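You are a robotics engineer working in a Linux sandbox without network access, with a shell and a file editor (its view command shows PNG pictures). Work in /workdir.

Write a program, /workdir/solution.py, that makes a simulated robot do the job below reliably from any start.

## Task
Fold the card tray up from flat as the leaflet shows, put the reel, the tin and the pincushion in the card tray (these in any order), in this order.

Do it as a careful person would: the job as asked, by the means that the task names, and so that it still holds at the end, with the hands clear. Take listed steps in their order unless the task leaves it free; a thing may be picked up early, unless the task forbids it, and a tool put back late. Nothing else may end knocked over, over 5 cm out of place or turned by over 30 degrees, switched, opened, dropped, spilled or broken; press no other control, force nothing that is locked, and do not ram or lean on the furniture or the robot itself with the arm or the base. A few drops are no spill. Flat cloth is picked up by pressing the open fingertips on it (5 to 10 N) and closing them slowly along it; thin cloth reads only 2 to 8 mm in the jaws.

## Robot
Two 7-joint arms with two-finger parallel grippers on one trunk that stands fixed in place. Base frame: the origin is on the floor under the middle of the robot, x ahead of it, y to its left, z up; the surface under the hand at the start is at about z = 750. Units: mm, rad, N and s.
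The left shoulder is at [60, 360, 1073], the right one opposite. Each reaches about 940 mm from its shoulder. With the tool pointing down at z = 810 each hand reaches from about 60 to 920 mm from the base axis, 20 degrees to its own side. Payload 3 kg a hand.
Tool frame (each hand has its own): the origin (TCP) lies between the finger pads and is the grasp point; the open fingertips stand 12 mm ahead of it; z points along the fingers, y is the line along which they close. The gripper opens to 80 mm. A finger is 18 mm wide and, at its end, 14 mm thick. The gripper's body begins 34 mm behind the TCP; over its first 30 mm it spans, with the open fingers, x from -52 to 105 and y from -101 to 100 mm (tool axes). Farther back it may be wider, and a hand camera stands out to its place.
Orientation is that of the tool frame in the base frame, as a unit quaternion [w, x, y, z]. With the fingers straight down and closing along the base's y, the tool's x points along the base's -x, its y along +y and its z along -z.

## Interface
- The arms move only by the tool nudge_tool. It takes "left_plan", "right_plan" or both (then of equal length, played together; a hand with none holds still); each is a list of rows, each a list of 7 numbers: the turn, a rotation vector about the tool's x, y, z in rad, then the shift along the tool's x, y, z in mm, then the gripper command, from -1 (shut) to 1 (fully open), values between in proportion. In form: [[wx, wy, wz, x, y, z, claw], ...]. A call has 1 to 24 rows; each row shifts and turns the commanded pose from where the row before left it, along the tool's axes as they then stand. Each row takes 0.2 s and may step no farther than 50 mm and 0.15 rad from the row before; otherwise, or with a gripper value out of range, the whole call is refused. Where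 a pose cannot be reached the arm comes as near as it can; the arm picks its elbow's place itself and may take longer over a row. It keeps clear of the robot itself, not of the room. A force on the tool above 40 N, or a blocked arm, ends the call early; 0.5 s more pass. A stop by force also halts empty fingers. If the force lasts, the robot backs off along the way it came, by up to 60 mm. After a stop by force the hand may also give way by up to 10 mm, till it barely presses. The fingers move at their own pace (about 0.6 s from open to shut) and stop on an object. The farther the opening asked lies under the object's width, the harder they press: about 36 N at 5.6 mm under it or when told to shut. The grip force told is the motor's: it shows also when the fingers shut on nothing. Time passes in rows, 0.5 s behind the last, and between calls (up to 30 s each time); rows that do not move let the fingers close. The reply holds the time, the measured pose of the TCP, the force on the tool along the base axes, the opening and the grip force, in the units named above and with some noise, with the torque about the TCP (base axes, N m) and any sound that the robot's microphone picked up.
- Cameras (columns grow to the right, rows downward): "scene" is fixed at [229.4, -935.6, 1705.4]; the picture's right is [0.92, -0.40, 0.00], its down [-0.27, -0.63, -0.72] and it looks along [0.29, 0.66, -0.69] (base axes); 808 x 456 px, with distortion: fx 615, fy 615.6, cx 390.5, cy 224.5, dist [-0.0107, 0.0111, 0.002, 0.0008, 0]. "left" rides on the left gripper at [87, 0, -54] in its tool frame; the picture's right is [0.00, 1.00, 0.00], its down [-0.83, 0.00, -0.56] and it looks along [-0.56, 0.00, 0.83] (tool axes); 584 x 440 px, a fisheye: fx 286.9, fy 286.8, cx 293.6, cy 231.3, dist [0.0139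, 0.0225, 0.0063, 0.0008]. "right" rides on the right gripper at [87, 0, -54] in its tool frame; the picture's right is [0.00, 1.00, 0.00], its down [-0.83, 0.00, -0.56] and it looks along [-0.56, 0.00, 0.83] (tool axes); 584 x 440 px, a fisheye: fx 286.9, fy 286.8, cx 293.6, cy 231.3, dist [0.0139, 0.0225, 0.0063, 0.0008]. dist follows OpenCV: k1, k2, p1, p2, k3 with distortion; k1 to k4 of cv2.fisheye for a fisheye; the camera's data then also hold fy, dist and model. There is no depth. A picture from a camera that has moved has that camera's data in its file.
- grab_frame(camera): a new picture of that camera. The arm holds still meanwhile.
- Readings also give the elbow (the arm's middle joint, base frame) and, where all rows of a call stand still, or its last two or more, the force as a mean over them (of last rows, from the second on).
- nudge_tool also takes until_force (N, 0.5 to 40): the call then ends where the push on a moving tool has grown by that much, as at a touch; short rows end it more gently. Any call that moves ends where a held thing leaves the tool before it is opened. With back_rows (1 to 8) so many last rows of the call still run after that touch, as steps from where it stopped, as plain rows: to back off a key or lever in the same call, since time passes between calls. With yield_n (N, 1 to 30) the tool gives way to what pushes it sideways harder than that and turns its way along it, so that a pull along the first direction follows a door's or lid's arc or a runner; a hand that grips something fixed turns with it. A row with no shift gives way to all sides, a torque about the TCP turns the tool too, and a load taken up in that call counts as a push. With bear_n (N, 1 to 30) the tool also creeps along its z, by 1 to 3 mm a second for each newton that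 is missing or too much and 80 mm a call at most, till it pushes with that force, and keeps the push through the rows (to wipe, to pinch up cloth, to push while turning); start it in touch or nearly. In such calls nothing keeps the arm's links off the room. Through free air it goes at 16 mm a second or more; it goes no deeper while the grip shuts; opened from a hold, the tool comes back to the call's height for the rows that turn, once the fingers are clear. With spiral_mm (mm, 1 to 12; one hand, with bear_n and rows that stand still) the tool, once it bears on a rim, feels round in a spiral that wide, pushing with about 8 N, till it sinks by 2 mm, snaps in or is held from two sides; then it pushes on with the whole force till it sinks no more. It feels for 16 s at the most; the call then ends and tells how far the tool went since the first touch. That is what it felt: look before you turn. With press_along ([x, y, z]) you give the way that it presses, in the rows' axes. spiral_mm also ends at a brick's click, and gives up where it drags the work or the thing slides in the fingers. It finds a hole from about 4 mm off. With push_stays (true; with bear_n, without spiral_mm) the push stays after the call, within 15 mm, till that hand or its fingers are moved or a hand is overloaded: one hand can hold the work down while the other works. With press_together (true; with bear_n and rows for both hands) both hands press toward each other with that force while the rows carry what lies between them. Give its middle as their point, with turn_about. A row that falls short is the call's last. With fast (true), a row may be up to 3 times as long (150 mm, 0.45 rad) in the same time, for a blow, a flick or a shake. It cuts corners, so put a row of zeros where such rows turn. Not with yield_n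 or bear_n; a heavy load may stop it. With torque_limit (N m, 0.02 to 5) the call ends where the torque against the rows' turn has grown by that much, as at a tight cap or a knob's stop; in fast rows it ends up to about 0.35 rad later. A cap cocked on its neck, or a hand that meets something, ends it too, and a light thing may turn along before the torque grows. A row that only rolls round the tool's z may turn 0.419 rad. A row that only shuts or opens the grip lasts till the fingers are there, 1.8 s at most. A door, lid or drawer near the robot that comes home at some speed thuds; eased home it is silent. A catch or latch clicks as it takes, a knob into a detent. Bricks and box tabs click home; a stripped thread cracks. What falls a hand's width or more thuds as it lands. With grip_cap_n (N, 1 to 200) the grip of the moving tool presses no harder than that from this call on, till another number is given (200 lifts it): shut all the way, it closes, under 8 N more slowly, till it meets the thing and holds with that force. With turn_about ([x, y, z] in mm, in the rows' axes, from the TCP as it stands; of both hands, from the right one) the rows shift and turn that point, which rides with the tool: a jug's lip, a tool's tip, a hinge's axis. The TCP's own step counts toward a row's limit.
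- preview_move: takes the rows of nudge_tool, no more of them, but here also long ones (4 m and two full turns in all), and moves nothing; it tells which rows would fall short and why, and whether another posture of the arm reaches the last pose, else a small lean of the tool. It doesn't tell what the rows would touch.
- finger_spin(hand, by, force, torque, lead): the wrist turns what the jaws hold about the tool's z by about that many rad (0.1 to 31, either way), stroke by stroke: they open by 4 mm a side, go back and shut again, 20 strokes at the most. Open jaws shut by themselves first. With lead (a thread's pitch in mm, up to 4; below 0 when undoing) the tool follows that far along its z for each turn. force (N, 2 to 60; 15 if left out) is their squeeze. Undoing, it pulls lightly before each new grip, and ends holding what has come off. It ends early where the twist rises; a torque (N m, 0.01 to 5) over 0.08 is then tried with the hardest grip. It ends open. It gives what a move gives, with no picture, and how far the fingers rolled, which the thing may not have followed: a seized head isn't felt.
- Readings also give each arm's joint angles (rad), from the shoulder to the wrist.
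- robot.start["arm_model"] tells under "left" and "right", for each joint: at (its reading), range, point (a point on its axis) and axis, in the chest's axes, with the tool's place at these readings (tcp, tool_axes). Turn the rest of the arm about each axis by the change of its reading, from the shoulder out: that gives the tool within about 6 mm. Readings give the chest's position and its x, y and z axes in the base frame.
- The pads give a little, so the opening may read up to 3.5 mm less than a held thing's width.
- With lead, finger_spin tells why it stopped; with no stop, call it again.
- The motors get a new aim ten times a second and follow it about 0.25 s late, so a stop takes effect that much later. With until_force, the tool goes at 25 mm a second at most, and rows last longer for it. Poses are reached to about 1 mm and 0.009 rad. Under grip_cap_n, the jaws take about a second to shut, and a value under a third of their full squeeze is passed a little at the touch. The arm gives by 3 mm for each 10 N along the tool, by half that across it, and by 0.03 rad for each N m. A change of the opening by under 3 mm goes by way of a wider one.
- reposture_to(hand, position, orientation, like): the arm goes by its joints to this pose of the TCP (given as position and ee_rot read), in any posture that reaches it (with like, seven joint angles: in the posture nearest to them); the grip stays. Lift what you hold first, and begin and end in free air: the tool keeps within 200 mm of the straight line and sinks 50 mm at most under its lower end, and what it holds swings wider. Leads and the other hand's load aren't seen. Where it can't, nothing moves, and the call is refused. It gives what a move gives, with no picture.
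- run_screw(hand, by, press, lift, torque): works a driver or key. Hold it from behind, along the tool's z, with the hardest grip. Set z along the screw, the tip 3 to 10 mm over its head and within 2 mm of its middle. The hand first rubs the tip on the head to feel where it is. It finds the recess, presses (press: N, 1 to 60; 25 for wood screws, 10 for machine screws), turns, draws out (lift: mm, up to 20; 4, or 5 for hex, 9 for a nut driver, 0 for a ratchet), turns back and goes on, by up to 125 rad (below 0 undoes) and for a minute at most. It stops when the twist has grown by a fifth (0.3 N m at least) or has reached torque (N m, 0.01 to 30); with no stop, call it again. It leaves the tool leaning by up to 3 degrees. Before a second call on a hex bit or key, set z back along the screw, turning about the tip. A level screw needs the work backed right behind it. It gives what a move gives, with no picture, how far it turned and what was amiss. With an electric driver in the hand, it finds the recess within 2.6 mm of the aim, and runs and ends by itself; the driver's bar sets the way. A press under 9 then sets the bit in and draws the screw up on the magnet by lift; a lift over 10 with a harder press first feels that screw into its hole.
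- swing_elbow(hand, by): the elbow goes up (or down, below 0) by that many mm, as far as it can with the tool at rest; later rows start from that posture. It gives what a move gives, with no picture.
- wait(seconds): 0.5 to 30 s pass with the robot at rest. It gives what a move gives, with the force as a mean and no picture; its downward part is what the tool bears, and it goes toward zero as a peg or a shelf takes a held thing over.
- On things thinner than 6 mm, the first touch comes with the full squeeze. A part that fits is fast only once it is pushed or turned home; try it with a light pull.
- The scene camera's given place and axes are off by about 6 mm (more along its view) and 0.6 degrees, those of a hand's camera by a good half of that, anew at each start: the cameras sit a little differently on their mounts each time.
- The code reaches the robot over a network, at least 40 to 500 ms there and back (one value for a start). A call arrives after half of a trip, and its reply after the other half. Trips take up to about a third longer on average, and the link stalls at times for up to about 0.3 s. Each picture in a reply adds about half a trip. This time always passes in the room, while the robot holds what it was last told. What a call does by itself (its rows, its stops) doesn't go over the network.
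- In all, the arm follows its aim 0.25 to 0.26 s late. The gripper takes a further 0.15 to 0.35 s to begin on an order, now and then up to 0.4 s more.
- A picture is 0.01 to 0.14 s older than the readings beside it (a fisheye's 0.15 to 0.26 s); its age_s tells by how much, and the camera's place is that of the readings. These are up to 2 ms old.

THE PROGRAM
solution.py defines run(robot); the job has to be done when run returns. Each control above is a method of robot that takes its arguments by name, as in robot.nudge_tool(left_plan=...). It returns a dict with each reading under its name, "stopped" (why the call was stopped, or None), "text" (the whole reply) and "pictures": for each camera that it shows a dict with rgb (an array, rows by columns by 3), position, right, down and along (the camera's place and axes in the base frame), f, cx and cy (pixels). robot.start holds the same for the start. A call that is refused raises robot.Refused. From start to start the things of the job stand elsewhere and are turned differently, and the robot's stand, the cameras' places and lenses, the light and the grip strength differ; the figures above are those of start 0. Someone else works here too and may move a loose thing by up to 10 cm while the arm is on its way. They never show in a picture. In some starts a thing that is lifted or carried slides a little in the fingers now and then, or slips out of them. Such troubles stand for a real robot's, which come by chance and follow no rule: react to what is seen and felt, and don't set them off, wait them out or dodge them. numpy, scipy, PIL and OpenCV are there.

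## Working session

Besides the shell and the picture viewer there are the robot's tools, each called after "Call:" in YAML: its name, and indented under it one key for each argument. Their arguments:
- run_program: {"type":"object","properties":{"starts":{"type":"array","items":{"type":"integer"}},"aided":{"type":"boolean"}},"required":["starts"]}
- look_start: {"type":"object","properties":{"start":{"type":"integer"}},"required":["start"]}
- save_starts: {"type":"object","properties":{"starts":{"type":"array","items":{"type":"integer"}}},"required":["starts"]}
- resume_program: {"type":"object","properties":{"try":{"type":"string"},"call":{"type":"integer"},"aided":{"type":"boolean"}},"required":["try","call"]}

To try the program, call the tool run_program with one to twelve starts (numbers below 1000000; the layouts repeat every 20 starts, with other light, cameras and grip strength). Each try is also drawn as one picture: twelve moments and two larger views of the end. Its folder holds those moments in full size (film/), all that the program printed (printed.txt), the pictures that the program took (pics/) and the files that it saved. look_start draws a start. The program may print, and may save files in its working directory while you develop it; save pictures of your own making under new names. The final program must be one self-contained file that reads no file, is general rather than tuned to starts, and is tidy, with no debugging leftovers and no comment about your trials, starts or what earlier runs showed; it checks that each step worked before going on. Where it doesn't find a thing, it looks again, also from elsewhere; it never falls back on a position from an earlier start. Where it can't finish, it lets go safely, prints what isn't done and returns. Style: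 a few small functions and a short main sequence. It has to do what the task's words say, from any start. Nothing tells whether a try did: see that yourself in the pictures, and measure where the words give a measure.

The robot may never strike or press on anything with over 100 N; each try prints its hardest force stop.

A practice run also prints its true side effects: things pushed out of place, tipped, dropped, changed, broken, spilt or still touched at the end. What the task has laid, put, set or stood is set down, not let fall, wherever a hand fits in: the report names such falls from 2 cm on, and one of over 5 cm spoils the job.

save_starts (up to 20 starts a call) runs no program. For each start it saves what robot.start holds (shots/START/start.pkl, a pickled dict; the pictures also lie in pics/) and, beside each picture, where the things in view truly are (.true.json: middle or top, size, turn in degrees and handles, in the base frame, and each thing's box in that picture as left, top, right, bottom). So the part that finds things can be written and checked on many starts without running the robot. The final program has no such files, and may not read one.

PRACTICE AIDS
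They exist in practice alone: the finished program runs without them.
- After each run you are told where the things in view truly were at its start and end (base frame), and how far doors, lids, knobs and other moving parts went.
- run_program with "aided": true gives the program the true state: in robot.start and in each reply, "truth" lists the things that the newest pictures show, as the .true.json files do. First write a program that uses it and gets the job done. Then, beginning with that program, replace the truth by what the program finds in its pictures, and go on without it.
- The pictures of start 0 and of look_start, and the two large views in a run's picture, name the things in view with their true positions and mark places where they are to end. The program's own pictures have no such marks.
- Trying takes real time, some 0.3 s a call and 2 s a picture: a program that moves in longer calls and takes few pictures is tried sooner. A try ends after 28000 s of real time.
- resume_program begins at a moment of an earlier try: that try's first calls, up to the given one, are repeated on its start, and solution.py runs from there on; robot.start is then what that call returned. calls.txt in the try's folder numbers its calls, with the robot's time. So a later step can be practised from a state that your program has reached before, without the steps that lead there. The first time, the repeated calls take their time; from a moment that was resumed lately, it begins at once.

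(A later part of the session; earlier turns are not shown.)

```bash
cd /workdir; cat src/b_see.py
```

```text
# ---------------------------------------------------------------- pictures

# Weights on brightness, redness and blueness that tell the card from the wood, and light from shade.
CARD_TONE, LIGHT_TONE = np.array([0, 10, 6]), np.array([1.5, 0, 0])


class Picture:
    """A hand camera's picture as brightness, redness and blueness, each against the table's wood."""

    def __init__(self, data, shift=0.0, wood=None):
        self.data, self.position = data, np.array(data["position"]) + shift
        self.axes = np.column_stack([data["right"], data["down"], data["along"]])
        rgb = np.asarray(data["rgb"], np.float32)
        red, green, blue = np.log(cv2.GaussianBlur(rgb, (0, 0), 0.8) + 4).transpose(2, 0, 1)
        self.tone = np.dstack([green, red - green, blue - green])[:int(0.7 * len(rgb))]  # fingers cut off
        yellowish = self.tone[self.tone[..., 2] < -0.15]
        expect(len(yellowish) > 1000, "the table is not in view")
        self.wood = np.median(yellowish, 0)
        if wood is not None:
            self.wood[1:] = wood[1:]
        self.tone = self.tone - self.wood

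    def at(self, points):
        """The tones at a two-dimensional array of points; not a number where they are out of view."""
        x, y, z = np.moveaxis((points - self.position) @ self.axes, -1, 0)
        off = np.hypot(x, y) + 1e-9
        angle = np.arctan2(off, z)
        scale = angle * np.polyval([*self.data["dist"][::-1], 1], angle ** 2) / off
        column = np.where(angle < 1.05, self.data["cx"] + self.data["f"] * x * scale, -9)
        row = self.data["cy"] + self.data["fy"] * y * scale
        return cv2.remap(self.tone, column.astype(np.float32), row.astype(np.float32), cv2.INTER_LINEAR,
                         borderValue=(np.nan,) * 3)


def grid(x_range, y_range, step, height=0.0):
    x, y = np.meshgrid(np.arange(*x_range, step), np.arange(*y_range, step), indexing="ij")
    return np.dstack([x, y, np.full(x.shape, TABLE + height)])


def ramp(value, zero, one):
    return np.nan_to_num(np.clip((value - zero) / (one - zero), 0, 1)).astype(np.float32)


def disc_mean(image, inner, outer):
    span = np.arange(-int(outer), int(outer) + 1)
    radius = np.hypot(*np.meshgrid(span, span))
    kernel = ((radius >= inner) & (radius <= outer)).astype(np.float32)
    return cv2.filter2D(image, -1, kernel / kernel.sum())


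def largest(mask):
    parts, count = ndimage.label(ndimage.binary_opening(mask))
    return parts == (1 + np.argmax(np.bincount(parts.ravel())[1:]) if count else -1)


def hull(mask):
    filled = np.zeros(mask.shape, np.uint8)
    if mask.any():
        cv2.fillConvexPoly(filled, cv2.convexHull(cv2.findNonZero(mask.astype(np.uint8))), 1)
    return filled > 0


def spot_thing(picture, name, points, step):
    """For each point of a level grid, how well the top of the named thing fits there (up to 1)."""
    radius, height = (21, 28) if name == "pincushion" else THINGS[name][:2]
    bright, red, blue = np.moveaxis(picture.at(points + UP * height), -1, 0)
    if name == "reel":
        colour = ramp(blue, 0.15, 0.25) * ramp(bright, -0.1, 0.15) * ramp(abs(red + 0.1), 0.25, 0.15)
    elif name == "tin":
        colour = ramp(red, -0.2, -0.4)
    else:
        colour = ramp(red, 0.25, 0.45) * ramp(blue, 0.05, 0.2)
    around = np.where(np.isnan(red), 0.5, colour).astype(np.float32)
    return disc_mean(colour, 0, radius / step) - 1.5 * disc_mean(around, (radius + 1) / step, (radius + 9) / step)


class Table:
    """A map of the table's top, with the leaflet that stands on it."""
    STEP = 4.0

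    def __init__(self, pictures):
        self.points = grid((200, 1100), (-800, 800), self.STEP)
        views = [p.at(self.points)[..., 2] for p in pictures]
        self.blue = np.fmin.reduce(views)
        self.top = ndimage.binary_fill_holes(largest(self.blue < 0.21))
        behind = self.points[..., 0] - np.percentile(self.points[self.top][:, 0], 1)
        within = (behind > 200) & (behind < 640) & ndimage.binary_erosion(self.top.sum(0) > 50, iterations=8)
        covered = [hull(largest(within & (blue > 0.21))) | np.isnan(blue) for blue in views]
        leaflet = np.all(covered, 0) & ~np.isnan(self.blue) | (behind > 640)
        self.top &= ~leaflet
        self.maps = {"top": self.depth(self.top), "leaflet": -self.depth(leaflet)}

    def depth(self, region):
        return self.STEP * (ndimage.distance_transform_edt(region) - ndimage.distance_transform_edt(~region))

    def room(self, kind, points):
        """How far the points lie inside the "top", or outside the "leaflet"."""
        cells = (np.atleast_2d(points)[:, :2] - self.points[0, 0, :2]) / self.STEP
        return ndimage.map_coordinates(self.maps[kind], cells.T, order=1, mode="nearest")

    def find_blank(self):
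        """Where the flat blank fits best: the card is a little bluer than the wood around it."""
        quarter = np.array([(231, 0), (231, 62), (166, 67), (166, 108), (141, 121), (105, 125), (0, 125)])
        outline = np.vstack([quarter, quarter[::-1] * (-1, 1), -quarter, quarter[::-1] * (1, -1)])
        card = np.where(self.top & (self.blue < 0.21), np.clip(self.blue, -0.03, 0.13), 0).astype(np.float32)
        fits = []
        for yaw in range(0, 180, 2):
            corners = outline @ turn(UP, yaw)[:2, :2].T / self.STEP + 66
            shape = cv2.fillPoly(np.zeros((133, 133), np.uint8), [corners[:, ::-1].round().astype(np.int32)], 1)
            inner = shape - cv2.erode(shape, np.ones((13, 13), np.uint8))
            outer = cv2.dilate(shape, np.ones((13, 13), np.uint8)) - shape
            kernel = (shape / shape.sum() + inner / inner.sum() - 2.0 * outer / outer.sum()).astype(np.float32)
            fit = cv2.filter2D(card, -1, kernel, borderType=cv2.BORDER_CONSTANT)
            fits.append((fit.max(), yaw, fit.argmax()))
        fit, yaw, cell = max(fits)
        expect(fit > 0.06, "the blank is not in view")
        return Frame(self.points.reshape(-1, 3)[cell], yaw)


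def edge(start, end, inward, tone):
    """Marks along an edge: each a point inside, a point outside, and the tone that the inside has more of."""
    points = np.linspace(start, end, 8)
    return np.stack([points + inward, points - inward, np.tile(tone, (8, 1))], 1)


def tray_marks(closed, flat):
    """The edges that show on the tray when the ends of the hands in `closed` are closed."""
    edges = []
    for hand, w in itertools.product(HANDS, (1, -1)):
        s = SIDE[hand]
        u, v = np.array([2.0 * s, 0, 0]), np.array([0, 2.0 * w, 0])
        if hand in closed:
            edges += [edge((s * 107.3, w * 4, 63), (s * 107.3, w * 55, 63), -u, CARD_TONE),
                      edge((s * 100.7, w * 4, 63), (s * 100.7, w * 55, 63), u, LIGHT_TONE),
                      edge((s * 5, w * 70.5, 60), (s * 85, w * 70.5, 60), -v, CARD_TONE)]
        else:
            edges += [edge((s * (102.5 + 2 * k), w * 24, CARD), (s * (102.5 + 2 * k), w * 46, CARD), k * u, LIGHT_TONE)
                      for k in (1, -1)]
            edges += [edge((s * 178, w * 63, CARD), (s * 224, w * 61, CARD), -v, CARD_TONE),
                      edge((s * 229, w * 2, CARD), (s * 229, w * 56, CARD), -u, CARD_TONE)]
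        if flat:
            edges += [edge((s * 5, w * 125, CARD), (s * 100, w * 125, CARD), -v, CARD_TONE)]
    return np.vstack(edges)


def wall_marks(wall, angle):
    """The outline of a long wall whose ears are not folded yet."""
    upward, along = np.array([0, wall * cos(angle), sin(angle)]), np.array([1.0, 0, 0])
    hinge = np.array([0, wall * EDGE, CARD])
    edges = [edge(*(hinge + s * 167.5 * along + r * upward for r in (10, 38)), -2.5 * s * along, CARD_TONE)
             for s in (1, -1)]
    return np.vstack(edges + [edge(*(hinge + WALL * upward + u * along for u in (100, -100)), -2.5 * upward, CARD_TONE)])


def ear_marks(hand, wall, wall_angle, ear_angle):
    """The top edge of an ear: seen from over the tray, the ear is darker than the flap behind it."""
    upward = np.array([0, wall * cos(wall_angle), sin(wall_angle)])
    inward = np.array([0, -wall * sin(wall_angle), cos(wall_angle)])
    onward = np.array([SIDE[hand] * cos(ear_angle), 0, 0]) + sin(ear_angle) * inward
    hinge = np.array([SIDE[hand] * EAR, wall * EDGE, CARD])
    return edge(hinge + 57 * upward + 12 * onward, hinge + 50 * upward + 46 * onward, -9 * upward, -LIGHT_TONE)


def contrast(picture, frame, marks, shifts=np.zeros((1, 3))):
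    """For each shift of the frame, how well the marks lie on edges in the picture (0 to 1)."""
    points = frame.centre + marks[:, :2].reshape(-1, 3) @ frame.axes.T
    tones = picture.at(points + shifts[:, None])
    return ramp(((tones[:, ::2] - tones[:, 1::2]) * marks[:, 2]).sum(-1), 0, 1).mean(1)


def fit_marks(picture, guess, marks, reach):
    """The frame within reach of the guess in which the marks fit best, and how well they do.

    The fit also tells the camera's height, which is put right in the picture.
    """
    shifts = grid((-reach, reach + 1), (-reach, reach + 1), 3.0, -TABLE).reshape(-1, 3)
    yaws = guess.yaw + np.arange(-6 - reach // 8, 7 + reach // 8, 1.5)
    fits = np.array([contrast(picture, Frame(guess.centre, yaw), marks, shifts) for yaw in yaws])
    yaw, shift = np.unravel_index(fits.argmax(), fits.shape)
    start = np.array([*shifts[shift], yaws[yaw]])
    best = minimize(lambda x: -contrast(picture, Frame(guess.centre, x[3]), marks, x[None, :3])[0], start,
                    method="Nelder-Mead",
                    options={"initial_simplex": start + np.vstack([np.diag([2, 2, 3, 1]), -np.ones(4)]), "xatol": 0.05})
    if -best.fun > 0.3:
        picture.position = picture.position - best.x[2] * UP
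    return Frame(guess.centre + best.x[:3], best.x[3]), -best.fun


class Scene:
    """What the robot knows of the table, the tray and the things, and how it finds out."""

    def __init__(self, arms):
        self.arms, self.wood = arms, {}
        self.error = {h: np.zeros(3) for h in HANDS}  # of each camera's place, in tool axes
        self.table = self.tray = self.picture = None
        self.things, self.seen = {}, []     # where each thing was last seen; those seen with the tray
        self.flat, self.closed = True, []   # the hands whose ends of the tray are closed
        self.load = None                    # the thing that is being carried, and the hand that has it

    def grab(self, hand):
        self.arms.go(hand, *STAY)
        data = self.arms.robot.grab_frame(camera=hand)["pictures"][hand]
        self.picture = Picture(data, self.arms.axes(hand) @ self.error[hand], self.wood.get(hand))
        self.wood.setdefault(hand, self.picture.wood)
        return self.picture

    def survey(self, x=450, y=260):
        """Look over the whole table from high up; map it and note the things that show."""
        self.arms.travel({h: (np.array([x, SIDE[h] * y, TABLE + 440]), facing(180), 80) for h in HANDS})
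        pictures = [self.grab(h) for h in HANDS]
        self.table = self.table or Table(pictures)
        points = grid((200, 1100), (-800, 800), 2.0)
        on_table = self.table.room("top", points.reshape(-1, 3)).reshape(points.shape[:2]) > -10
        for name in THINGS:
            fit = np.max([spot_thing(p, name, points, 2.0) for p in pictures], 0) * on_table
            self.things.pop(name, None)
            if fit.max() > 0.55:
                self.things[name] = points.reshape(-1, 3)[fit.argmax()]

    def look(self, hand, point, heading):
        """A close picture, with the hand above the point; the other hand makes way."""
        point, other = within_reach(hand, point, 760), OTHER[hand]
        goals = {hand: (point + UP * VIEW, facing(heading), 80)}
        if SIDE[other] * (self.arms.aim[other][0][1] - point[1]) < 320:
            aside = np.array([np.clip(point[0], 420, 500), point[1] + SIDE[other] * 350, TABLE + 230])
            goals[other] = (aside, facing(180), None)
        self.arms.travel(goals)
        return self.grab(hand)

    def shows(self, name):
        """Does the newest picture show the thing near where it was? If so, its place is noted."""
        points = self.things[name] + grid((-140, 140), (-140, 140), 1.0, -TABLE)
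        fit = spot_thing(self.picture, name, points, 1.0)
        if fit.max() > 0.55:
            self.things[name] = points[fit > fit.max() - 0.02].mean(0)
        return fit.max() > 0.55

    def locate_tray(self, hand=None, twist=0):
        """Find the tray anew, and the things around it; where it has moved, look again from over it."""
        hand, marks = hand or self.tray.near, tray_marks(self.closed, self.flat)
        for aside in (0, 0, 60, -60, 0):
            guess = self.tray
            picture = self.look(hand, guess.centre + aside * guess.v, guess.yaw + 90 - SIDE[hand] * twist)
            tray, fit = fit_marks(picture, guess, marks, 15)
            if fit < 0.3:
                tray, fit = fit_marks(picture, guess, marks, 120)
            if fit > 0.2:
                self.tray = tray
            if fit > 0.3 and apart(tray.centre, guess.centre) < 25:
                self.seen = [name for name in self.things if self.shows(name)]
                return tray
        raise Trouble("the tray is not found")

    def calibrate(self, hand):
        """Two looks at the blank, a quarter turn apart, tell how far the hand's camera is off."""
        seen = [(self.locate_tray(hand, twist).centre[:2], self.arms.axes(hand)[:2, :2]) for twist in (90, 0)]
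        error = np.linalg.solve(seen[0][1] - seen[1][1], seen[1][0] - seen[0][0])
        expect(np.linalg.norm(error) < 15, "the blank has moved between two looks")
        self.error[hand][:2] += error

    def wall_angle(self, hand):
        """How far the hand's long wall has risen; one that stands is seen edge on, or not at all."""
        fit, angle = max((contrast(self.picture, self.tray, wall_marks(self.tray.wall[hand], a))[0], a)
                         for a in range(80))
        return angle if fit > 0.33 else 75

    def ears_folded(self, hand):
        return all(max(contrast(self.picture, self.tray, ear_marks(hand, wall, *angles))[0]
                       for angles in itertools.product(range(65, 90, 5), range(70, 110, 4))) > 0.45
                   for wall in (1, -1))

    def search(self, name):
        """Look for a lost thing from high up, from one place after another."""
        for stand in ((450, 260), (560, 400), (380, 180)):
            self.survey(*stand)
            if name in self.things:
                return
        raise Trouble(f"the {name} is not found")
```

```bash
cd /workdir; cat src/c_fold.py
```

```text
# ---------------------------------------------------------------- folding

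def touch_table(arms, hand):
    """Feel for the table with the fingertips and stay just clear of it."""
    depth = arms.aim[hand][0][2] - (TABLE + TIP - 2.5)
    if arms.go(hand, arms.shifted(hand, -UP * depth), step=1, until_force=2):
        expect(arms.position(hand)[2] < TABLE + TIP + 2.2, "the fingers have come down on the card")


def span(arms, way):
    return abs((arms.position("left") - arms.position("right")) @ way)


def clamp(arms, pusher, way, force, width):
    """Push the card against the other hand, then raise the force between the two by stages."""
    for stage in np.linspace(0, force, int(np.ceil(force / 9)) + 1)[1:]:
        for _ in range(3):
            if stage < 10:
                along = [float(x) for x in way @ arms.aim[pusher][1]]
                arms.go(pusher, *STAY * 5, resume=2, bear_n=float(stage), press_along=along)
            else:
                arms.both(lambda h: STAY * 5, resume=2, bear_n=float(stage), press_together=True)
            if -arms.force(pusher) @ way > 0.6 * stage:
                break
        expect(abs(span(arms, way) - width) < 8, "the card is not between the hands")


def slide_blank(scene, spot):
    """Take the blank between the two hands by the ends of its near ears and slide it to the spot."""
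    arms, tray = scene.arms, clear_space(scene, spot)

    def beside_ear(frame, hand, u, z):
        return frame.at(SIDE[hand] * u, 90, z), frame.across(hand, -2), 0

    arms.travel({h: beside_ear(tray, h, 190, 140) for h in HANDS})
    arms.both(lambda h: [beside_ear(tray, h, 183, 65)])
    arms.lower({h: [beside_ear(tray, h, 183, 18)] for h in HANDS})
    for hand in HANDS:
        touch_table(arms, hand)
    clamp(arms, tray.near, -SIDE[tray.near] * tray.u, 8, 350)
    arms.both(lambda h: STAY * 2 + [arms.shifted(h, 6 * UP)] + STAY * 2, step=1.5, bear_n=9, press_together=True)
    arms.both(lambda h: STAY * 5, bear_n=15, press_together=True)
    tray = Frame(tray.at(np.mean([tray.local(arms.position(h))[0] for h in HANDS]), 0, 0), tray.yaw)
    grips = {h: tray.local(arms.aim[h][0]) for h in HANDS}
    scene.tray = spot
    arms.both(lambda h: [(f.at(*grips[h]), f.across(h, -2), None) for f in tray.route(spot)] + STAY * 2,
              step=12, bear_n=15, press_together=True)
    arms.both(lambda h: [beside_ear(spot, h, 188, 20), beside_ear(spot, h, 192, 140)], step=20, resume=1)
    tray = scene.locate_tray()
    expect(apart(tray.centre, spot.centre) < 15 and abs(tray.yaw - spot.yaw) < 5, "the blank has not come along")


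def at_wall(tray, hand, v, z, lean, u=0):
    """The pose that has the open fingertips' inner edge at v and z, outside the hand's long wall."""
    axes = tray.along(hand, lean)
    return tray.at(SIDE[hand] * u, tray.wall[hand] * v, z) - axes @ (-9, 0, TIP), axes, 80


def come_to_walls(arms, tray, v):
    arms.travel({h: at_wall(tray, h, 135, 125, 0, 90) for h in HANDS})
    arms.both(lambda h: [at_wall(tray, h, v[h], 70, 0)])


def crease_walls(scene, stages, least):
    """Squeeze the blank between its long edges and lift these, so that the long walls start to fold.

    Each stage is a force and the height that the edges are lifted to with it.
    """
    def inward(z):
        return WALL - np.sqrt(WALL ** 2 - z ** 2)

    arms, tray = scene.arms, clear_space(scene)
    flat, height = min(map(scene.wall_angle, HANDS)) < 3 or scene.flat, 0
    come_to_walls(arms, tray, dict.fromkeys(HANDS, 132))
    arms.lower({h: [at_wall(tray, h, 131, 5 if flat else 2, -3 if flat else 0)] + STAY for h in HANDS})
    for hand in HANDS if flat else ():
        touch_table(arms, hand)
    clamp(arms, tray.far, tray.v, stages[0][0], 266)
    scene.flat = False
    for force, top in stages:
        arms.both(lambda h: [arms.shifted(h, UP * (z - height) - tray.wall[h] * tray.v * (inward(z) - inward(height)))
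                             for z in range(height + 2, top + 1, 2)] + STAY, bear_n=force, press_together=True)
        height = top
    expect(abs(arms.force(tray.near) @ tray.v) > 5, "the long edges have slipped off the fingers")
    arms.both(lambda h: [arms.shifted(h, tray.wall[h] * tray.v * (8 + inward(height)) - UP * 0.55 * height),
                         at_wall(tray, h, 142, 20, 0)], step=8, resume=1)
    scene.locate_tray()
    expect(min(map(scene.wall_angle, HANDS)) >= least, "a long wall has sprung back flat")


def bend_wall(scene, hand):
    """Push the hand's long wall up and far past upright, so that it stays standing.

    The fingers follow the wall's arc, since its edge does not slide on them. The other hand waits
    low at the other side of the tray and keeps it in place.
    """
    def on_wall(angle, clear=0):
        lean, below = np.interp(angle, (72, 120), (0, 25)), np.interp(angle, (50, 75, 135), (10, 13, 20))
        slope, bite = max(angle, 90 - lean), np.interp(angle - rest, (0, 25), (3.5, 0))
        v = EDGE + WALL * cos(angle) + CARD / 2 * sin(angle) - below * cos(slope)
        z = CARD / 2 * (1 - cos(angle)) + WALL * sin(angle) - below * sin(slope)
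        return at_wall(tray, hand, v - bite + clear, max(z, 3), lean)

    arms, tray, other = scene.arms, clear_space(scene), OTHER[hand]
    rest, other_rest = min(scene.wall_angle(hand), 60), scene.wall_angle(other)
    edge_v = EDGE + WALL * cos(other_rest)
    stop = [(110, 24, 10), (82, 23, 20), (74, 22, 20), (66, 21, 20), (66, 15, 20)] if other_rest > 55 else \
           [(133, 4, 0), (edge_v + 6, 4, 0), (edge_v + 2, 4, 0), (edge_v - 2, 4, 0), (edge_v - 2, 4, 0)]
    stop = [at_wall(tray, other, *place) for place in stop]
    come_to_walls(arms, tray, {hand: 133, other: 110 if other_rest > 55 else 133})
    arms.lower({hand: [on_wall(rest, 15)], other: stop[:1]})
    arms.move({hand: [on_wall(rest, clear) for clear in (8, 4, 0)] + STAY, other: stop[1:4]}, step=10)
    arms.move({hand: [on_wall(a) for a in np.linspace(rest, 75, 8)[1:]] + STAY * 2, other: stop[3:4] * 2 + stop[4:]}, step=5)
    for angles in ((85, 95, 105, 115, 125), (133,), (141,), (148,)):
        arms.move({hand: [on_wall(a) for a in angles] + STAY * 2, other: STAY}, step=5)
    arms.move({hand: [on_wall(a) for a in (125, 105, 85)] + [at_wall(tray, hand, 112, 35, 15)], other: stop[2::-1]},
              step=12, resume=1)
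    arms.both(lambda h: [at_wall(tray, h, 135, 125, 0, 60)])
    scene.locate_tray()
    expect(scene.wall_angle(hand) > 65, "the long wall does not stand")


def hold_wall(scene, hand, ready):
    """Pinch the hand's long wall and keep the tray down by it; the other hand comes to `ready`."""
    arms, tray = scene.arms, scene.tray

    def astride(v, z):
        return tray.at(SIDE[hand] * 78, tray.wall[hand] * v, z), tray.across(hand), 60

    arms.travel({hand: astride(73, 130), OTHER[hand]: ready})
    arms.go(hand, astride(73, 85))
    arms.lower({hand: [astride(72, 50), astride(67, 32)]})
    arms.go(hand, (None, None, 0))
    expect(1.5 < arms.width(hand) < 4.5, "the long wall is not in the jaws")
    arms.keep_down(hand, 14)


def fold_ears(scene, hand):
    """Sweep the two ears at the hand's end inwards, well past square, with the shut fingers."""
    def finger(u, v, z):
        axes = tray.across(hand, 10)
        return tray.at(SIDE[hand] * u, v, z) - TIP * axes[:, 2], axes, 0

    def on_ear(wall, hinge, angle, z=30):
        clear = FINGER * abs(cos(angle)) + 9 * sin(angle) + 1.5
        return finger(EAR + 42 * cos(angle) + clear * sin(angle),
                      wall * (hinge - 42 * sin(angle) + clear * cos(angle)), z)

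    arms, tray = scene.arms, clear_space(scene)
    hold_wall(scene, OTHER[hand], finger(160, 0, 125))
    for wall, hinge, outside in ((-tray.wall[hand], EDGE, 95), (tray.wall[hand], 72, 108)):
        arms.go(hand, finger(147, wall * outside, 80))
        arms.lower({hand: [finger(147, wall * outside, 30)]})
        arms.go(hand, *[on_ear(wall, hinge, a) for a in (*range(0, 150, 15), 145, 155)], *STAY * 2, step=7, resume=1)
        arms.go(hand, *[on_ear(wall, hinge, a) for a in (130, 110, 90, 70, 55)], on_ear(wall, hinge, 55, 80),
                step=12, resume=1)
    arms.let_go()
    scene.locate_tray()
    expect(scene.ears_folded(hand), "an ear has not stayed folded")


def at_flap(tray, hand, u, z):
    """The pose that has the shut fingertips' inner edge at u and z."""
    return tray.at(SIDE[hand] * (u + FINGER), 0, z + TIP), tray.along(hand), 0


def around_flap(tray, hand, outer, inner):
    """The pose that has the pad of the outer fingertip at one (u, z) and that of the inner at another."""
    (u, z), gap = np.add(outer, inner) / 2, np.subtract(outer, inner)
    axes = turn(np.cross(UP, SIDE[hand] * tray.u), -bearing(gap)) @ tray.along(hand)
    return tray.at(SIDE[hand] * u, 0, z) - TIP * axes[:, 2], axes, np.hypot(*gap)


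def on_inner_wall(angle, length):
    """(u, z) on the inner wall, this far from the fold, when it has come this far from upright."""
    return 104 - length * sin(angle) + CARD / 2 * cos(angle), 65 + length * cos(angle) + CARD / 2 * sin(angle)


def start_flap(arms, tray, hand):
    """Press on the flap's edge and swing it up, so that afterwards the fingers can get under it."""
    def outward(angle):
        return SIDE[hand] * tray.u * cos(angle) + UP * sin(angle)

    def press(path, force, angle, **options):
        along = [float(x) for x in -outward(angle) @ arms.aim[hand][1]]
        arms.go(hand, *path, bear_n=force, press_along=along, **options)

    arms.go(hand, at_flap(tray, hand, 237, 55))
    arms.lower({hand: [at_flap(tray, hand, 237, 5)] + STAY})
    touch_table(arms, hand)
    press([arms.shifted(hand, UP * 0.5)] + STAY * 6, 6, 0, resume=2)
    expect(abs(abs(tray.local(arms.position(hand))[0]) - FINGER - 229) < 6, "the flap's edge is not felt")
    for start, end in ((0, 20), (20, 38), (38, 55)):
        press([arms.shifted(hand, 63 * (outward(a) - outward(start))) for a in np.linspace(start, end, 8)[1:]] + STAY,
              9, (start + end) / 2)
    arms.go(hand, at_flap(tray, hand, 222, 38), at_flap(tray, hand, 242, 22), step=8)


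def raise_flap(arms, tray, hand):
    """Stand the flap up against the ears and get its fold between the fingers."""
    def under_flap(angle):
        length = np.interp(angle, (8, 25), (120, 114))
        return at_flap(tray, hand, END + length * cos(angle), max(3, length * sin(angle) - 14))

    arms.go(hand, at_flap(tray, hand, 240, 3), at_flap(tray, hand, 227, 3), step=8, resume=1)
    arms.go(hand, *[under_flap(a) for a in range(12, 93, 8)], at_flap(tray, hand, 88, 104),
            at_flap(tray, hand, 73, 99), *STAY * 2, step=8, resume=1)
    arms.go(hand, around_flap(tray, hand, (146, 99), (86, 99)),
            around_flap(tray, hand, (132, 57), on_inner_wall(52, 32)), *STAY * 2, step=6, resume=2)
    arms.go(hand, around_flap(tray, hand, (116, 53), on_inner_wall(70, 36)),
            around_flap(tray, hand, (111, 49), on_inner_wall(82, 35)), *STAY * 2, step=5, resume=2)


def draw_walls_in(arms, tray, hand):
    """Press on the two ears at the hand's end and draw them together, so that both long walls stand upright."""
    def over_ears(z):
        return tray.at(SIDE[hand] * 107, 0, z + TIP), tray.across(hand), 80

    arms.holder = None
    arms.go(hand, (None, None, 40))
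    arms.rise([hand], 90)
    arms.go(hand, over_ears(78), over_ears(68), *STAY)
    arms.go(hand, *STAY * 5, resume=1, bear_n=7)
    expect(abs(arms.position(hand)[2] - TABLE - TIP - 61) < 6, "the ears are not felt")
    for opening in (70, 60, 48):
        arms.go(hand, arms.shifted(hand, -1.2 * UP, opening), *STAY * 2, resume=1)
        arms.keep_down(hand, 10)


def tuck_flap(arms, tray, hand):
    """Pinch the inner wall down into the tray and press on the fold with the palm till the tabs click."""
    def upright(u, z, opening):
        return tray.at(SIDE[hand] * u, 0, z), tray.along(hand), opening

    for z, angle in ((44, 100), (38, 125), (34, 150)):
        arms.go(hand, around_flap(tray, hand, (110, z), on_inner_wall(angle, 33)), *STAY * 2, step=5, resume=3)
    arms.go(hand, upright(104, 45, 0), *STAY * 2, step=3, resume=3)
    arms.heard = ""
    for _ in range(5):
        arms.go(hand, *STAY * 4, resume=2, grip_cap_n=200)
        arms.go(hand, *STAY * 4, resume=2, grip_cap_n=9)
        for force in (10, 19, 27, 2):
            arms.go(hand, *STAY * 5, resume=2, bear_n=force)
        if arms.heard.count("click") >= 2:
            return
    raise Trouble("the tabs have not clicked")


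def close_end(scene, hand):
    """Roll the flap at the hand's end over the ears and lock it in the floor."""
    arms, tray = scene.arms, clear_space(scene)
    hold_wall(scene, OTHER[hand], at_flap(tray, hand, 237, 125))
    start_flap(arms, tray, hand)
    raise_flap(arms, tray, hand)
    if not scene.closed:
        draw_walls_in(arms, tray, OTHER[hand])
    tuck_flap(arms, tray, hand)
    scene.closed.append(hand)
    arms.let_go()
```

```bash
cd /workdir; cat src/d_things.py; cat src/z_dbg.py
```

```text
# ---------------------------------------------------------------- making room

# Boxes about the tray's middle that the card and the hands sweep: half length, half width, underside.
SLIDING = ((233, 69, 0), (195, 127, 0), (215, 195, 44), (292, 120, 44))
FOLDING = ((272, 75, 0), (175, 135, 0), (62, 200, 0), (355, 35, 44), (275, 110, 44), (105, 175, 44), (30, 250, 44))
# (u, v) of the farthest points that the card and the hands reach, and of those that need the table.
REACHES = np.array([(235, 65), (170, 112), (160, 162), (325, 22), (90, 147), (15, 222)])
FOOTING = np.array([(47, 155), (255, 0), (110, 70)])


def in_the_way(name, point, route, margin):
    """Would the thing, at this point, hinder sliding the blank along the route or folding it at the end?"""
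    radius, height = THINGS[name][:2]
    for frame, boxes in [(f, SLIDING) for f in route if len(route) > 1] + [(route[-1], FOLDING)]:
        u, v, _ = abs(frame.local(point))
        if any(np.hypot(max(0, u - a), max(0, v - b)) < radius + margin and height > z for a, b, z in boxes):
            return True
    return False


def choose_spot(scene):
    """Where to fold: turned so that each arm has a long wall of its own, and clear of all else."""
    def lack(kind, frame, points):
        u, v = np.vstack([points * signs for signs in itertools.product((1, -1), repeat=2)]).T
        return max(0, 15 - scene.table.room(kind, frame.at(u, v, 0)).min())

    def strain(spot):
        distances = [apart(spot.at(SIDE[h] * u, spot.wall[h] * v, 0), shoulder(h))
                     for h in HANDS for u, v in ((255, 0), (90, 145), (150, 110), (150, -100))]
        return max(0, NEAREST + 45 - min(distances), max(distances) - 760)

    def cost(spot):
        route = scene.tray.route(spot)
        crowded = sum(in_the_way(name, point, route[::3] + [spot], 20) for name, point in scene.things.items())
        return (8 * lack("leaflet", spot, REACHES) + 3 * lack("top", spot, FOOTING) + 3 * strain(spot) + 60 * crowded
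                + (apart(spot.centre, (540, 0)) / 12) ** 2 + 0.5 * abs(spot.yaw - scene.tray.yaw))

    return min((Frame((x, y), yaw) for x in range(420, 670, 10) for y in range(-140, 141, 20) for yaw in (55, 125)),
               key=cost)


def choose_parking(scene, name, hand, route):
    """The nearest free place on the table for a thing that is in the way."""
    points = grid((300, 800), (-700, 700), 15.0).reshape(-1, 3)
    points = points[(scene.table.room("top", points) > 55) & (scene.table.room("leaflet", points) > 120)]
    points = points[SIDE[hand] * (points[:, 1] - scene.things[name][1]) > -60]
    for point in sorted(points, key=lambda p: apart(p, scene.things[name])):
        if (NEAREST + 30 < apart(point, shoulder(hand)) < 720 and not in_the_way(name, point, route, 45)
                and all(apart(point, p) > 95 for other, p in scene.things.items() if other != name)):
            return point
    raise Trouble(f"there is no room for the {name}")


def clear_space(scene, spot=None):
    """Find the tray, and set aside whatever stands in the way of the work on it."""
    while True:
        tray = scene.locate_tray()
        route = tray.route(spot) if spot else [tray]
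        blocking = [n for n, point in scene.things.items() if in_the_way(n, point, route, 20 if spot else 0)]
        if not blocking:
            return tray
        for name in sorted(blocking, key=lambda n: -apart(scene.things[n], tray.centre)):
            attempt(set_aside, scene, name, route)


# ---------------------------------------------------------------- the things

def hand_for(scene, name):
    if name not in scene.things:
        scene.search(name)
    return "left" if scene.things[name][1] > 0 else "right"


def gap(scene, name, point):
    """The room between a point and the nearest of the other things or the tray's walls."""
    gaps = [apart(point, p) - THINGS[n][0] for n, p in scene.things.items() if n != name]
    return min(gaps + [abs(scene.tray.outside(point)) - 4 if scene.closed else 99])


def lean_for(hand, point):
    """The lean of the tool that it takes to reach a very far or a very near point."""
    lean = np.interp(apart(point, shoulder(hand)), (220, 330, 770, 870), (-26, 0, 0, 24))
    return lean if abs(lean) > 4 else 0


def grasp_heading(scene, name, hand, point):
    """A heading that keeps the fingers off the thing's neighbours, and the hand off the leaflet."""
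    def merit(heading):
        x, y, _ = facing(heading).T
        fingers = [point + (THINGS[name][0] + k) * way * y for k in (15, 28) for way in (1, -1)]
        body = [point + 100 * y, point - 100 * y, point + 105 * x, point - 50 * x]
        room = min(20, *(gap(scene, name, f) - 11 for f in fingers), scene.table.room("leaflet", body).min() - 20)
        return room - abs(heading - usual) / 30

    usual, choices = heading_of(hand, SIDE[hand] * scene.tray.u), 180 - SIDE[hand] * np.arange(-60, 151, 10)
    if lean_for(hand, point):
        usual = heading_of(hand, shoulder(hand) - point)
        choices = usual + np.arange(-20, 21, 10)
    return max(choices, key=merit)


def locate_thing(scene, name):
    """Find the thing from close by. Returns the hand for it, its place and the heading to grasp it with."""
    for _ in range(4):
        hand = hand_for(scene, name)
        guess = scene.things[name]
        scene.look(hand, guess, grasp_heading(scene, name, hand, guess))
        if not scene.shows(name):
            scene.search(name)
        elif apart(scene.things[name], guess) < 40:
            return hand, scene.things[name], grasp_heading(scene, name, hand, scene.things[name])
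    raise Trouble(f"the {name} is not found from close by")


def pick_up(scene, name, hand, point, heading):
    """Grasp the thing from above and lift it a little."""
    arms, (radius, _, grasp, _) = scene.arms, THINGS[name]
    arms.travel({hand: (point + UP * 125, facing(heading, lean_for(hand, point)), min(80, 2 * radius + 30))})
    scene.grab(hand)
    expect(scene.shows(name) and apart(scene.things[name], point) < 9, f"the {name} has moved")
    arms.go(hand, (point + UP * 75, None, None))
    arms.lower({hand: [(point + UP * grasp, None, None)] + STAY})
    arms.go(hand, (None, None, 0))
    expect(abs(arms.width(hand) - 2 * radius + 2) < 9, f"the {name} is not in the jaws")
    scene.load = (name, hand, point, heading)
    arms.go(hand, arms.shifted(hand, 14 * UP), step=8)


def carry(scene, name, hand, goal, heading):
    """Take the held thing to above the goal: low while the way is free, then over what is in it."""
    def pose(share, height):
        return (start + share * (goal - start) + UP * (THINGS[name][2] + height),
                turn(UP, share * (heading - heading_of(hand, axes[:, 0]))) @ axes, None)

    def free(share):
        point = pose(share, 0)[0]
        return gap(scene, name, point) > 55 and scene.tray.outside(point) > 0 and scene.table.room("top", point) > 20

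    arms, (start, axes, _) = scene.arms, scene.arms.aim[hand]
    start = np.array([*start[:2], TABLE])
    low = [0, *itertools.takewhile(free, np.linspace(0, 1, 41))][-1]
    height = 14 if low == 1 else 78
    arms.go(hand, pose(low / 2, 14), pose(low, 14), pose(low, height), pose((low + 1) / 2, height), pose(1, height),
            *STAY, step=25)
    expect(arms.width(hand) > 2 * THINGS[name][0] - 12, f"the {name} has slipped out")
    scene.things[name] = goal


def set_down(scene, name, hand):
    """Lower the held thing till it stands, and open."""
    arms, grasp = scene.arms, THINGS[name][2]
    arms.go(hand, arms.shifted(hand, -UP * (arms.aim[hand][0][2] - TABLE - grasp + 6)), step=3, until_force=3)
    expect(arms.position(hand)[2] < TABLE + grasp + 22, f"the {name} has come down on something")
    scene.load = None
    arms.go(hand, (None, None, min(80, arms.width(hand) + 14)), *STAY)
    arms.rise([hand])


def set_aside(scene, name, route):
    hand, point, heading = locate_thing(scene, name)
    goal = choose_parking(scene, name, hand, route)
    pick_up(scene, name, hand, point, heading)
    carry(scene, name, hand, goal, heading if lean_for(hand, point) else grasp_heading(scene, name, hand, goal))
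    set_down(scene, name, hand)
    locate_thing(scene, name)


def choose_place(scene, name):
    """The thing's own place in the tray or, if another thing is there, the nearest with room."""
    def merit(point):
        return min(8, gap(scene, name, point) - radius) - apart(point, scene.tray.at(u, 0, 0)) / 30

    radius, _, _, u = THINGS[name]
    return max((scene.tray.at(a, b, 0) for a in range(-66, 67, 2) for b in (-10, 0, 10)), key=merit)


def packed(scene):
    return [n for n in scene.seen if len(scene.closed) == 2 and scene.tray.outside(scene.things[n]) < -10]


def put_in(scene, name):
    tray = scene.locate_tray(hand_for(scene, name))
    hand, point, heading = locate_thing(scene, name)
    if lean_for(hand, point):
        set_aside(scene, name, [tray])
        hand, point, heading = locate_thing(scene, name)
    pick_up(scene, name, hand, point, heading)
    carry(scene, name, hand, choose_place(scene, name), heading_of(hand, SIDE[hand] * tray.u))
    set_down(scene, name, hand)
    scene.locate_tray(hand)
    expect(name in packed(scene), f"the {name} is not in the tray")


# ---------------------------------------------------------------- the job

def let_go_safely(scene):
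    """Put a thing that is still held back where it came from; then open and rise."""
    load, scene.load = scene.load, None
    if load:
        name, hand, point, heading = load
        scene.things[name] = np.array([*scene.arms.position(hand)[:2], TABLE])
        if scene.arms.width(hand) > 20:
            with contextlib.suppress(Trouble):
                scene.arms.rise([hand], THINGS[name][2] + 78)
                scene.arms.go(hand, (point + UP * (THINGS[name][2] + 78), None, None), step=25)
                scene.things[name] = point
                set_down(scene, name, hand)
    with contextlib.suppress(Trouble):
        scene.arms.let_go()


def attempt(step, scene, *details):
    """Do a step; where it goes wrong, let go and begin it again."""
    for left in reversed(range(6)):
        try:
            return step(scene, *details)
        except Trouble as trouble:
            print(f"{step.__name__}: {trouble}")
            let_go_safely(scene)
            if not left:
                raise


def get_bearings(scene):
    scene.survey()
    scene.tray = scene.table.find_blank()
    for hand in HANDS:
        scene.calibrate(hand)


def fold_tray(scene):
    spot = choose_spot(scene)
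    attempt(slide_blank, scene, spot)
    attempt(crease_walls, scene, [(27, 24)], 0)
    attempt(crease_walls, scene, [(26, 16), (18, 32)], 13)
    for step in (bend_wall, fold_ears, close_end):
        for hand in (spot.near, spot.far):
            attempt(step, scene, hand)


def fill_tray(scene):
    """Put in each thing that is not seen in the tray; one that fails does not hold up the others."""
    for name in 2 * list(THINGS):
        if name not in packed(scene):
            with contextlib.suppress(Trouble):
                attempt(put_in, scene, name)


def run(robot):
    scene = Scene(Arms(robot))
    with contextlib.suppress(Trouble):
        attempt(get_bearings, scene)
        fold_tray(scene)
        fill_tray(scene)
    undone = [f"the {name} is not in the tray" for name in THINGS if name not in packed(scene)]
    if len(scene.closed) < 2:
        undone.insert(0, "the tray is not folded")
    print("Not done: " + "; ".join(undone) if undone else "The tray is folded and the three things are in it.")

# ================= debug layer
import json as _json, time as _time
np.set_printoptions(precision=1,suppress=True,linewidth=170)
_T={}; _log=open('log.txt','w'); _shots=[]; _jl=open('joints.txt','w')
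def _p(*a): print(*a,file=_log,flush=True)
def _take(rep):
    t=rep.get('truth')
    if t:
        if isinstance(t,dict): t=t.get('things',t)
        for x in _T.values(): x['old']=True
        for x in t: _T[x['name']]=x
def _angles():
    return ' '.join(''.join(w[0] for w in n[10:].split()).upper()+'=%d'%t['now']+('?' if t.get('old') else '') for n,t in sorted(_T.items()) if 'now' in t and abs(t['now'])>0.9)
class _Robot:
    def __init__(s,r): s.r=r; s.start=r.start; s.Refused=r.Refused; s.n=0; _take(r.start); s.scene=None
    def nudge_tool(s,**k):
        import sys
        f=sys._getframe(1); names=[]
        while f:
            if f.f_code.co_name not in ('send','move','go','both','attempt','<lambda>','<dictcomp>','<listcomp>','run','_run0','w'): names.append(f.f_code.co_name)
            f=f.f_back
        rep=s.r.nudge_tool(**k); s.n+=1; F=s.scene.tray or Frame((0,0),0)
        ex=[l[:200] for l in rep['text'].split('\n') if not l.startswith(('stops so far','left_','right_','clock','chest','left joints allow','right joints allow')) and 'as much as was asked' not in l]
        _p(s.n,'<'.join(names[:2]),{a:(round(b,1) if isinstance(b,float) else b) for a,b in k.items() if 'plan' not in a and a!='press_along'} or '',' | '.join(f"{h[0]}{'*' if h+'_plan' in k else ''} p{F.local(np.array(rep[h+'_position']))} F{np.array(rep[h+'_contact_force'])@F.axes} w{rep[h+'_grip_width']} e{rep[h+'_elbow'][2]-750:.0f}" for h in HANDS),ex or '')
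        print(s.n,names[0],*rep['left_joint angles'],*rep['right_joint angles'],*rep['left_elbow'],*rep['right_elbow'],file=_jl,flush=True)
        return rep
    def grab_frame(s,camera):
        rep=s.r.grab_frame(camera=camera); s.n+=1; _take(rep); sc=s.scene
        d=rep['pictures'][camera]; cv2.imwrite(f'shot_{s.n:03d}.png',np.asarray(d['rgb'])[...,::-1])
        _json.dump({'cam':{k:(np.asarray(v).tolist()) for k,v in d.items() if k!='rgb'},'hand':camera,'truth':_T,'closed':sc.closed,'shift':(sc.arms.axes(camera)@sc.error[camera]).tolist() if camera in HANDS else 0,'guess':[*sc.tray.centre[:2],sc.tray.yaw] if sc.tray else None},open(f'shot_{s.n:03d}.json','w'))
        _p(s.n,'LOOK',camera,_angles()); return rep
_S0=Scene.__init__
def _init(s,arms): _S0(s,arms); arms.robot.scene=s
Scene.__init__=_init
_fit0=fit_marks; CHEAT=False
def fit_marks(picture,guess,marks,reach):
    F,fit=_fit0(picture,guess,marks,reach); t=_T.get('card tray')
    e=f" err {(F.centre-t['centre'])@F.axes[:,:2]} {(F.yaw-t['yaw']+90)%180-90:.1f}" if t else ''
    _p('   FIT',reach,F.centre[:2],round(F.yaw,1),round(fit,2),e)
    return F,fit
_ef0=Scene.ears_folded
def _ef(s,hand):
    _p('   EARS',[[round(float(max(contrast(s.picture,s.tray,ear_marks(h,wall,*a))[0] for a in itertools.product(range(65,90,5),range(70,110,4)))),2) for wall in (1,-1)] for h in (hand,OTHER[hand])]); return _ef0(s,hand)
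Scene.ears_folded=_ef
_wa0=Scene.wall_angle
def _wa(s,hand):
    a=_wa0(s,hand); _p('   WALL',hand,a,round(float(contrast(s.picture,s.tray,wall_marks(s.tray.wall[hand],a))[0]),2)); return a
Scene.wall_angle=_wa
_sh0=Scene.shows
def _sh(s,name):
    r=_sh0(s,name); t=_T.get(name); _p('   SHOWS',name,r,s.things[name][:2],'err',(s.things[name]-t['centre'])[:2] if t and not t.get('old') else None, 'tilt %s'%t.get('tilt') if t and t.get('tilt') else ''); return r
Scene.shows=_sh
_att0=attempt
def attempt(step,scene,*d):
    _p('=====',step.__name__,[x for x in d if isinstance(x,(str,bool))],'t',scene.arms.reply['clock'],{n:p[:2] for n,p in scene.things.items()},*[f'{x.centre[:2]} {x.yaw}' for x in d if isinstance(x,Frame)])
    return _att0(step,scene,*d)
_e0=Trouble.__init__
def _einit(s,*a): _e0(s,*a); _p('   TROUBLE',*a)
Trouble.__init__=_einit
_run0=run
def run(robot): _run0(_Robot(robot))
```

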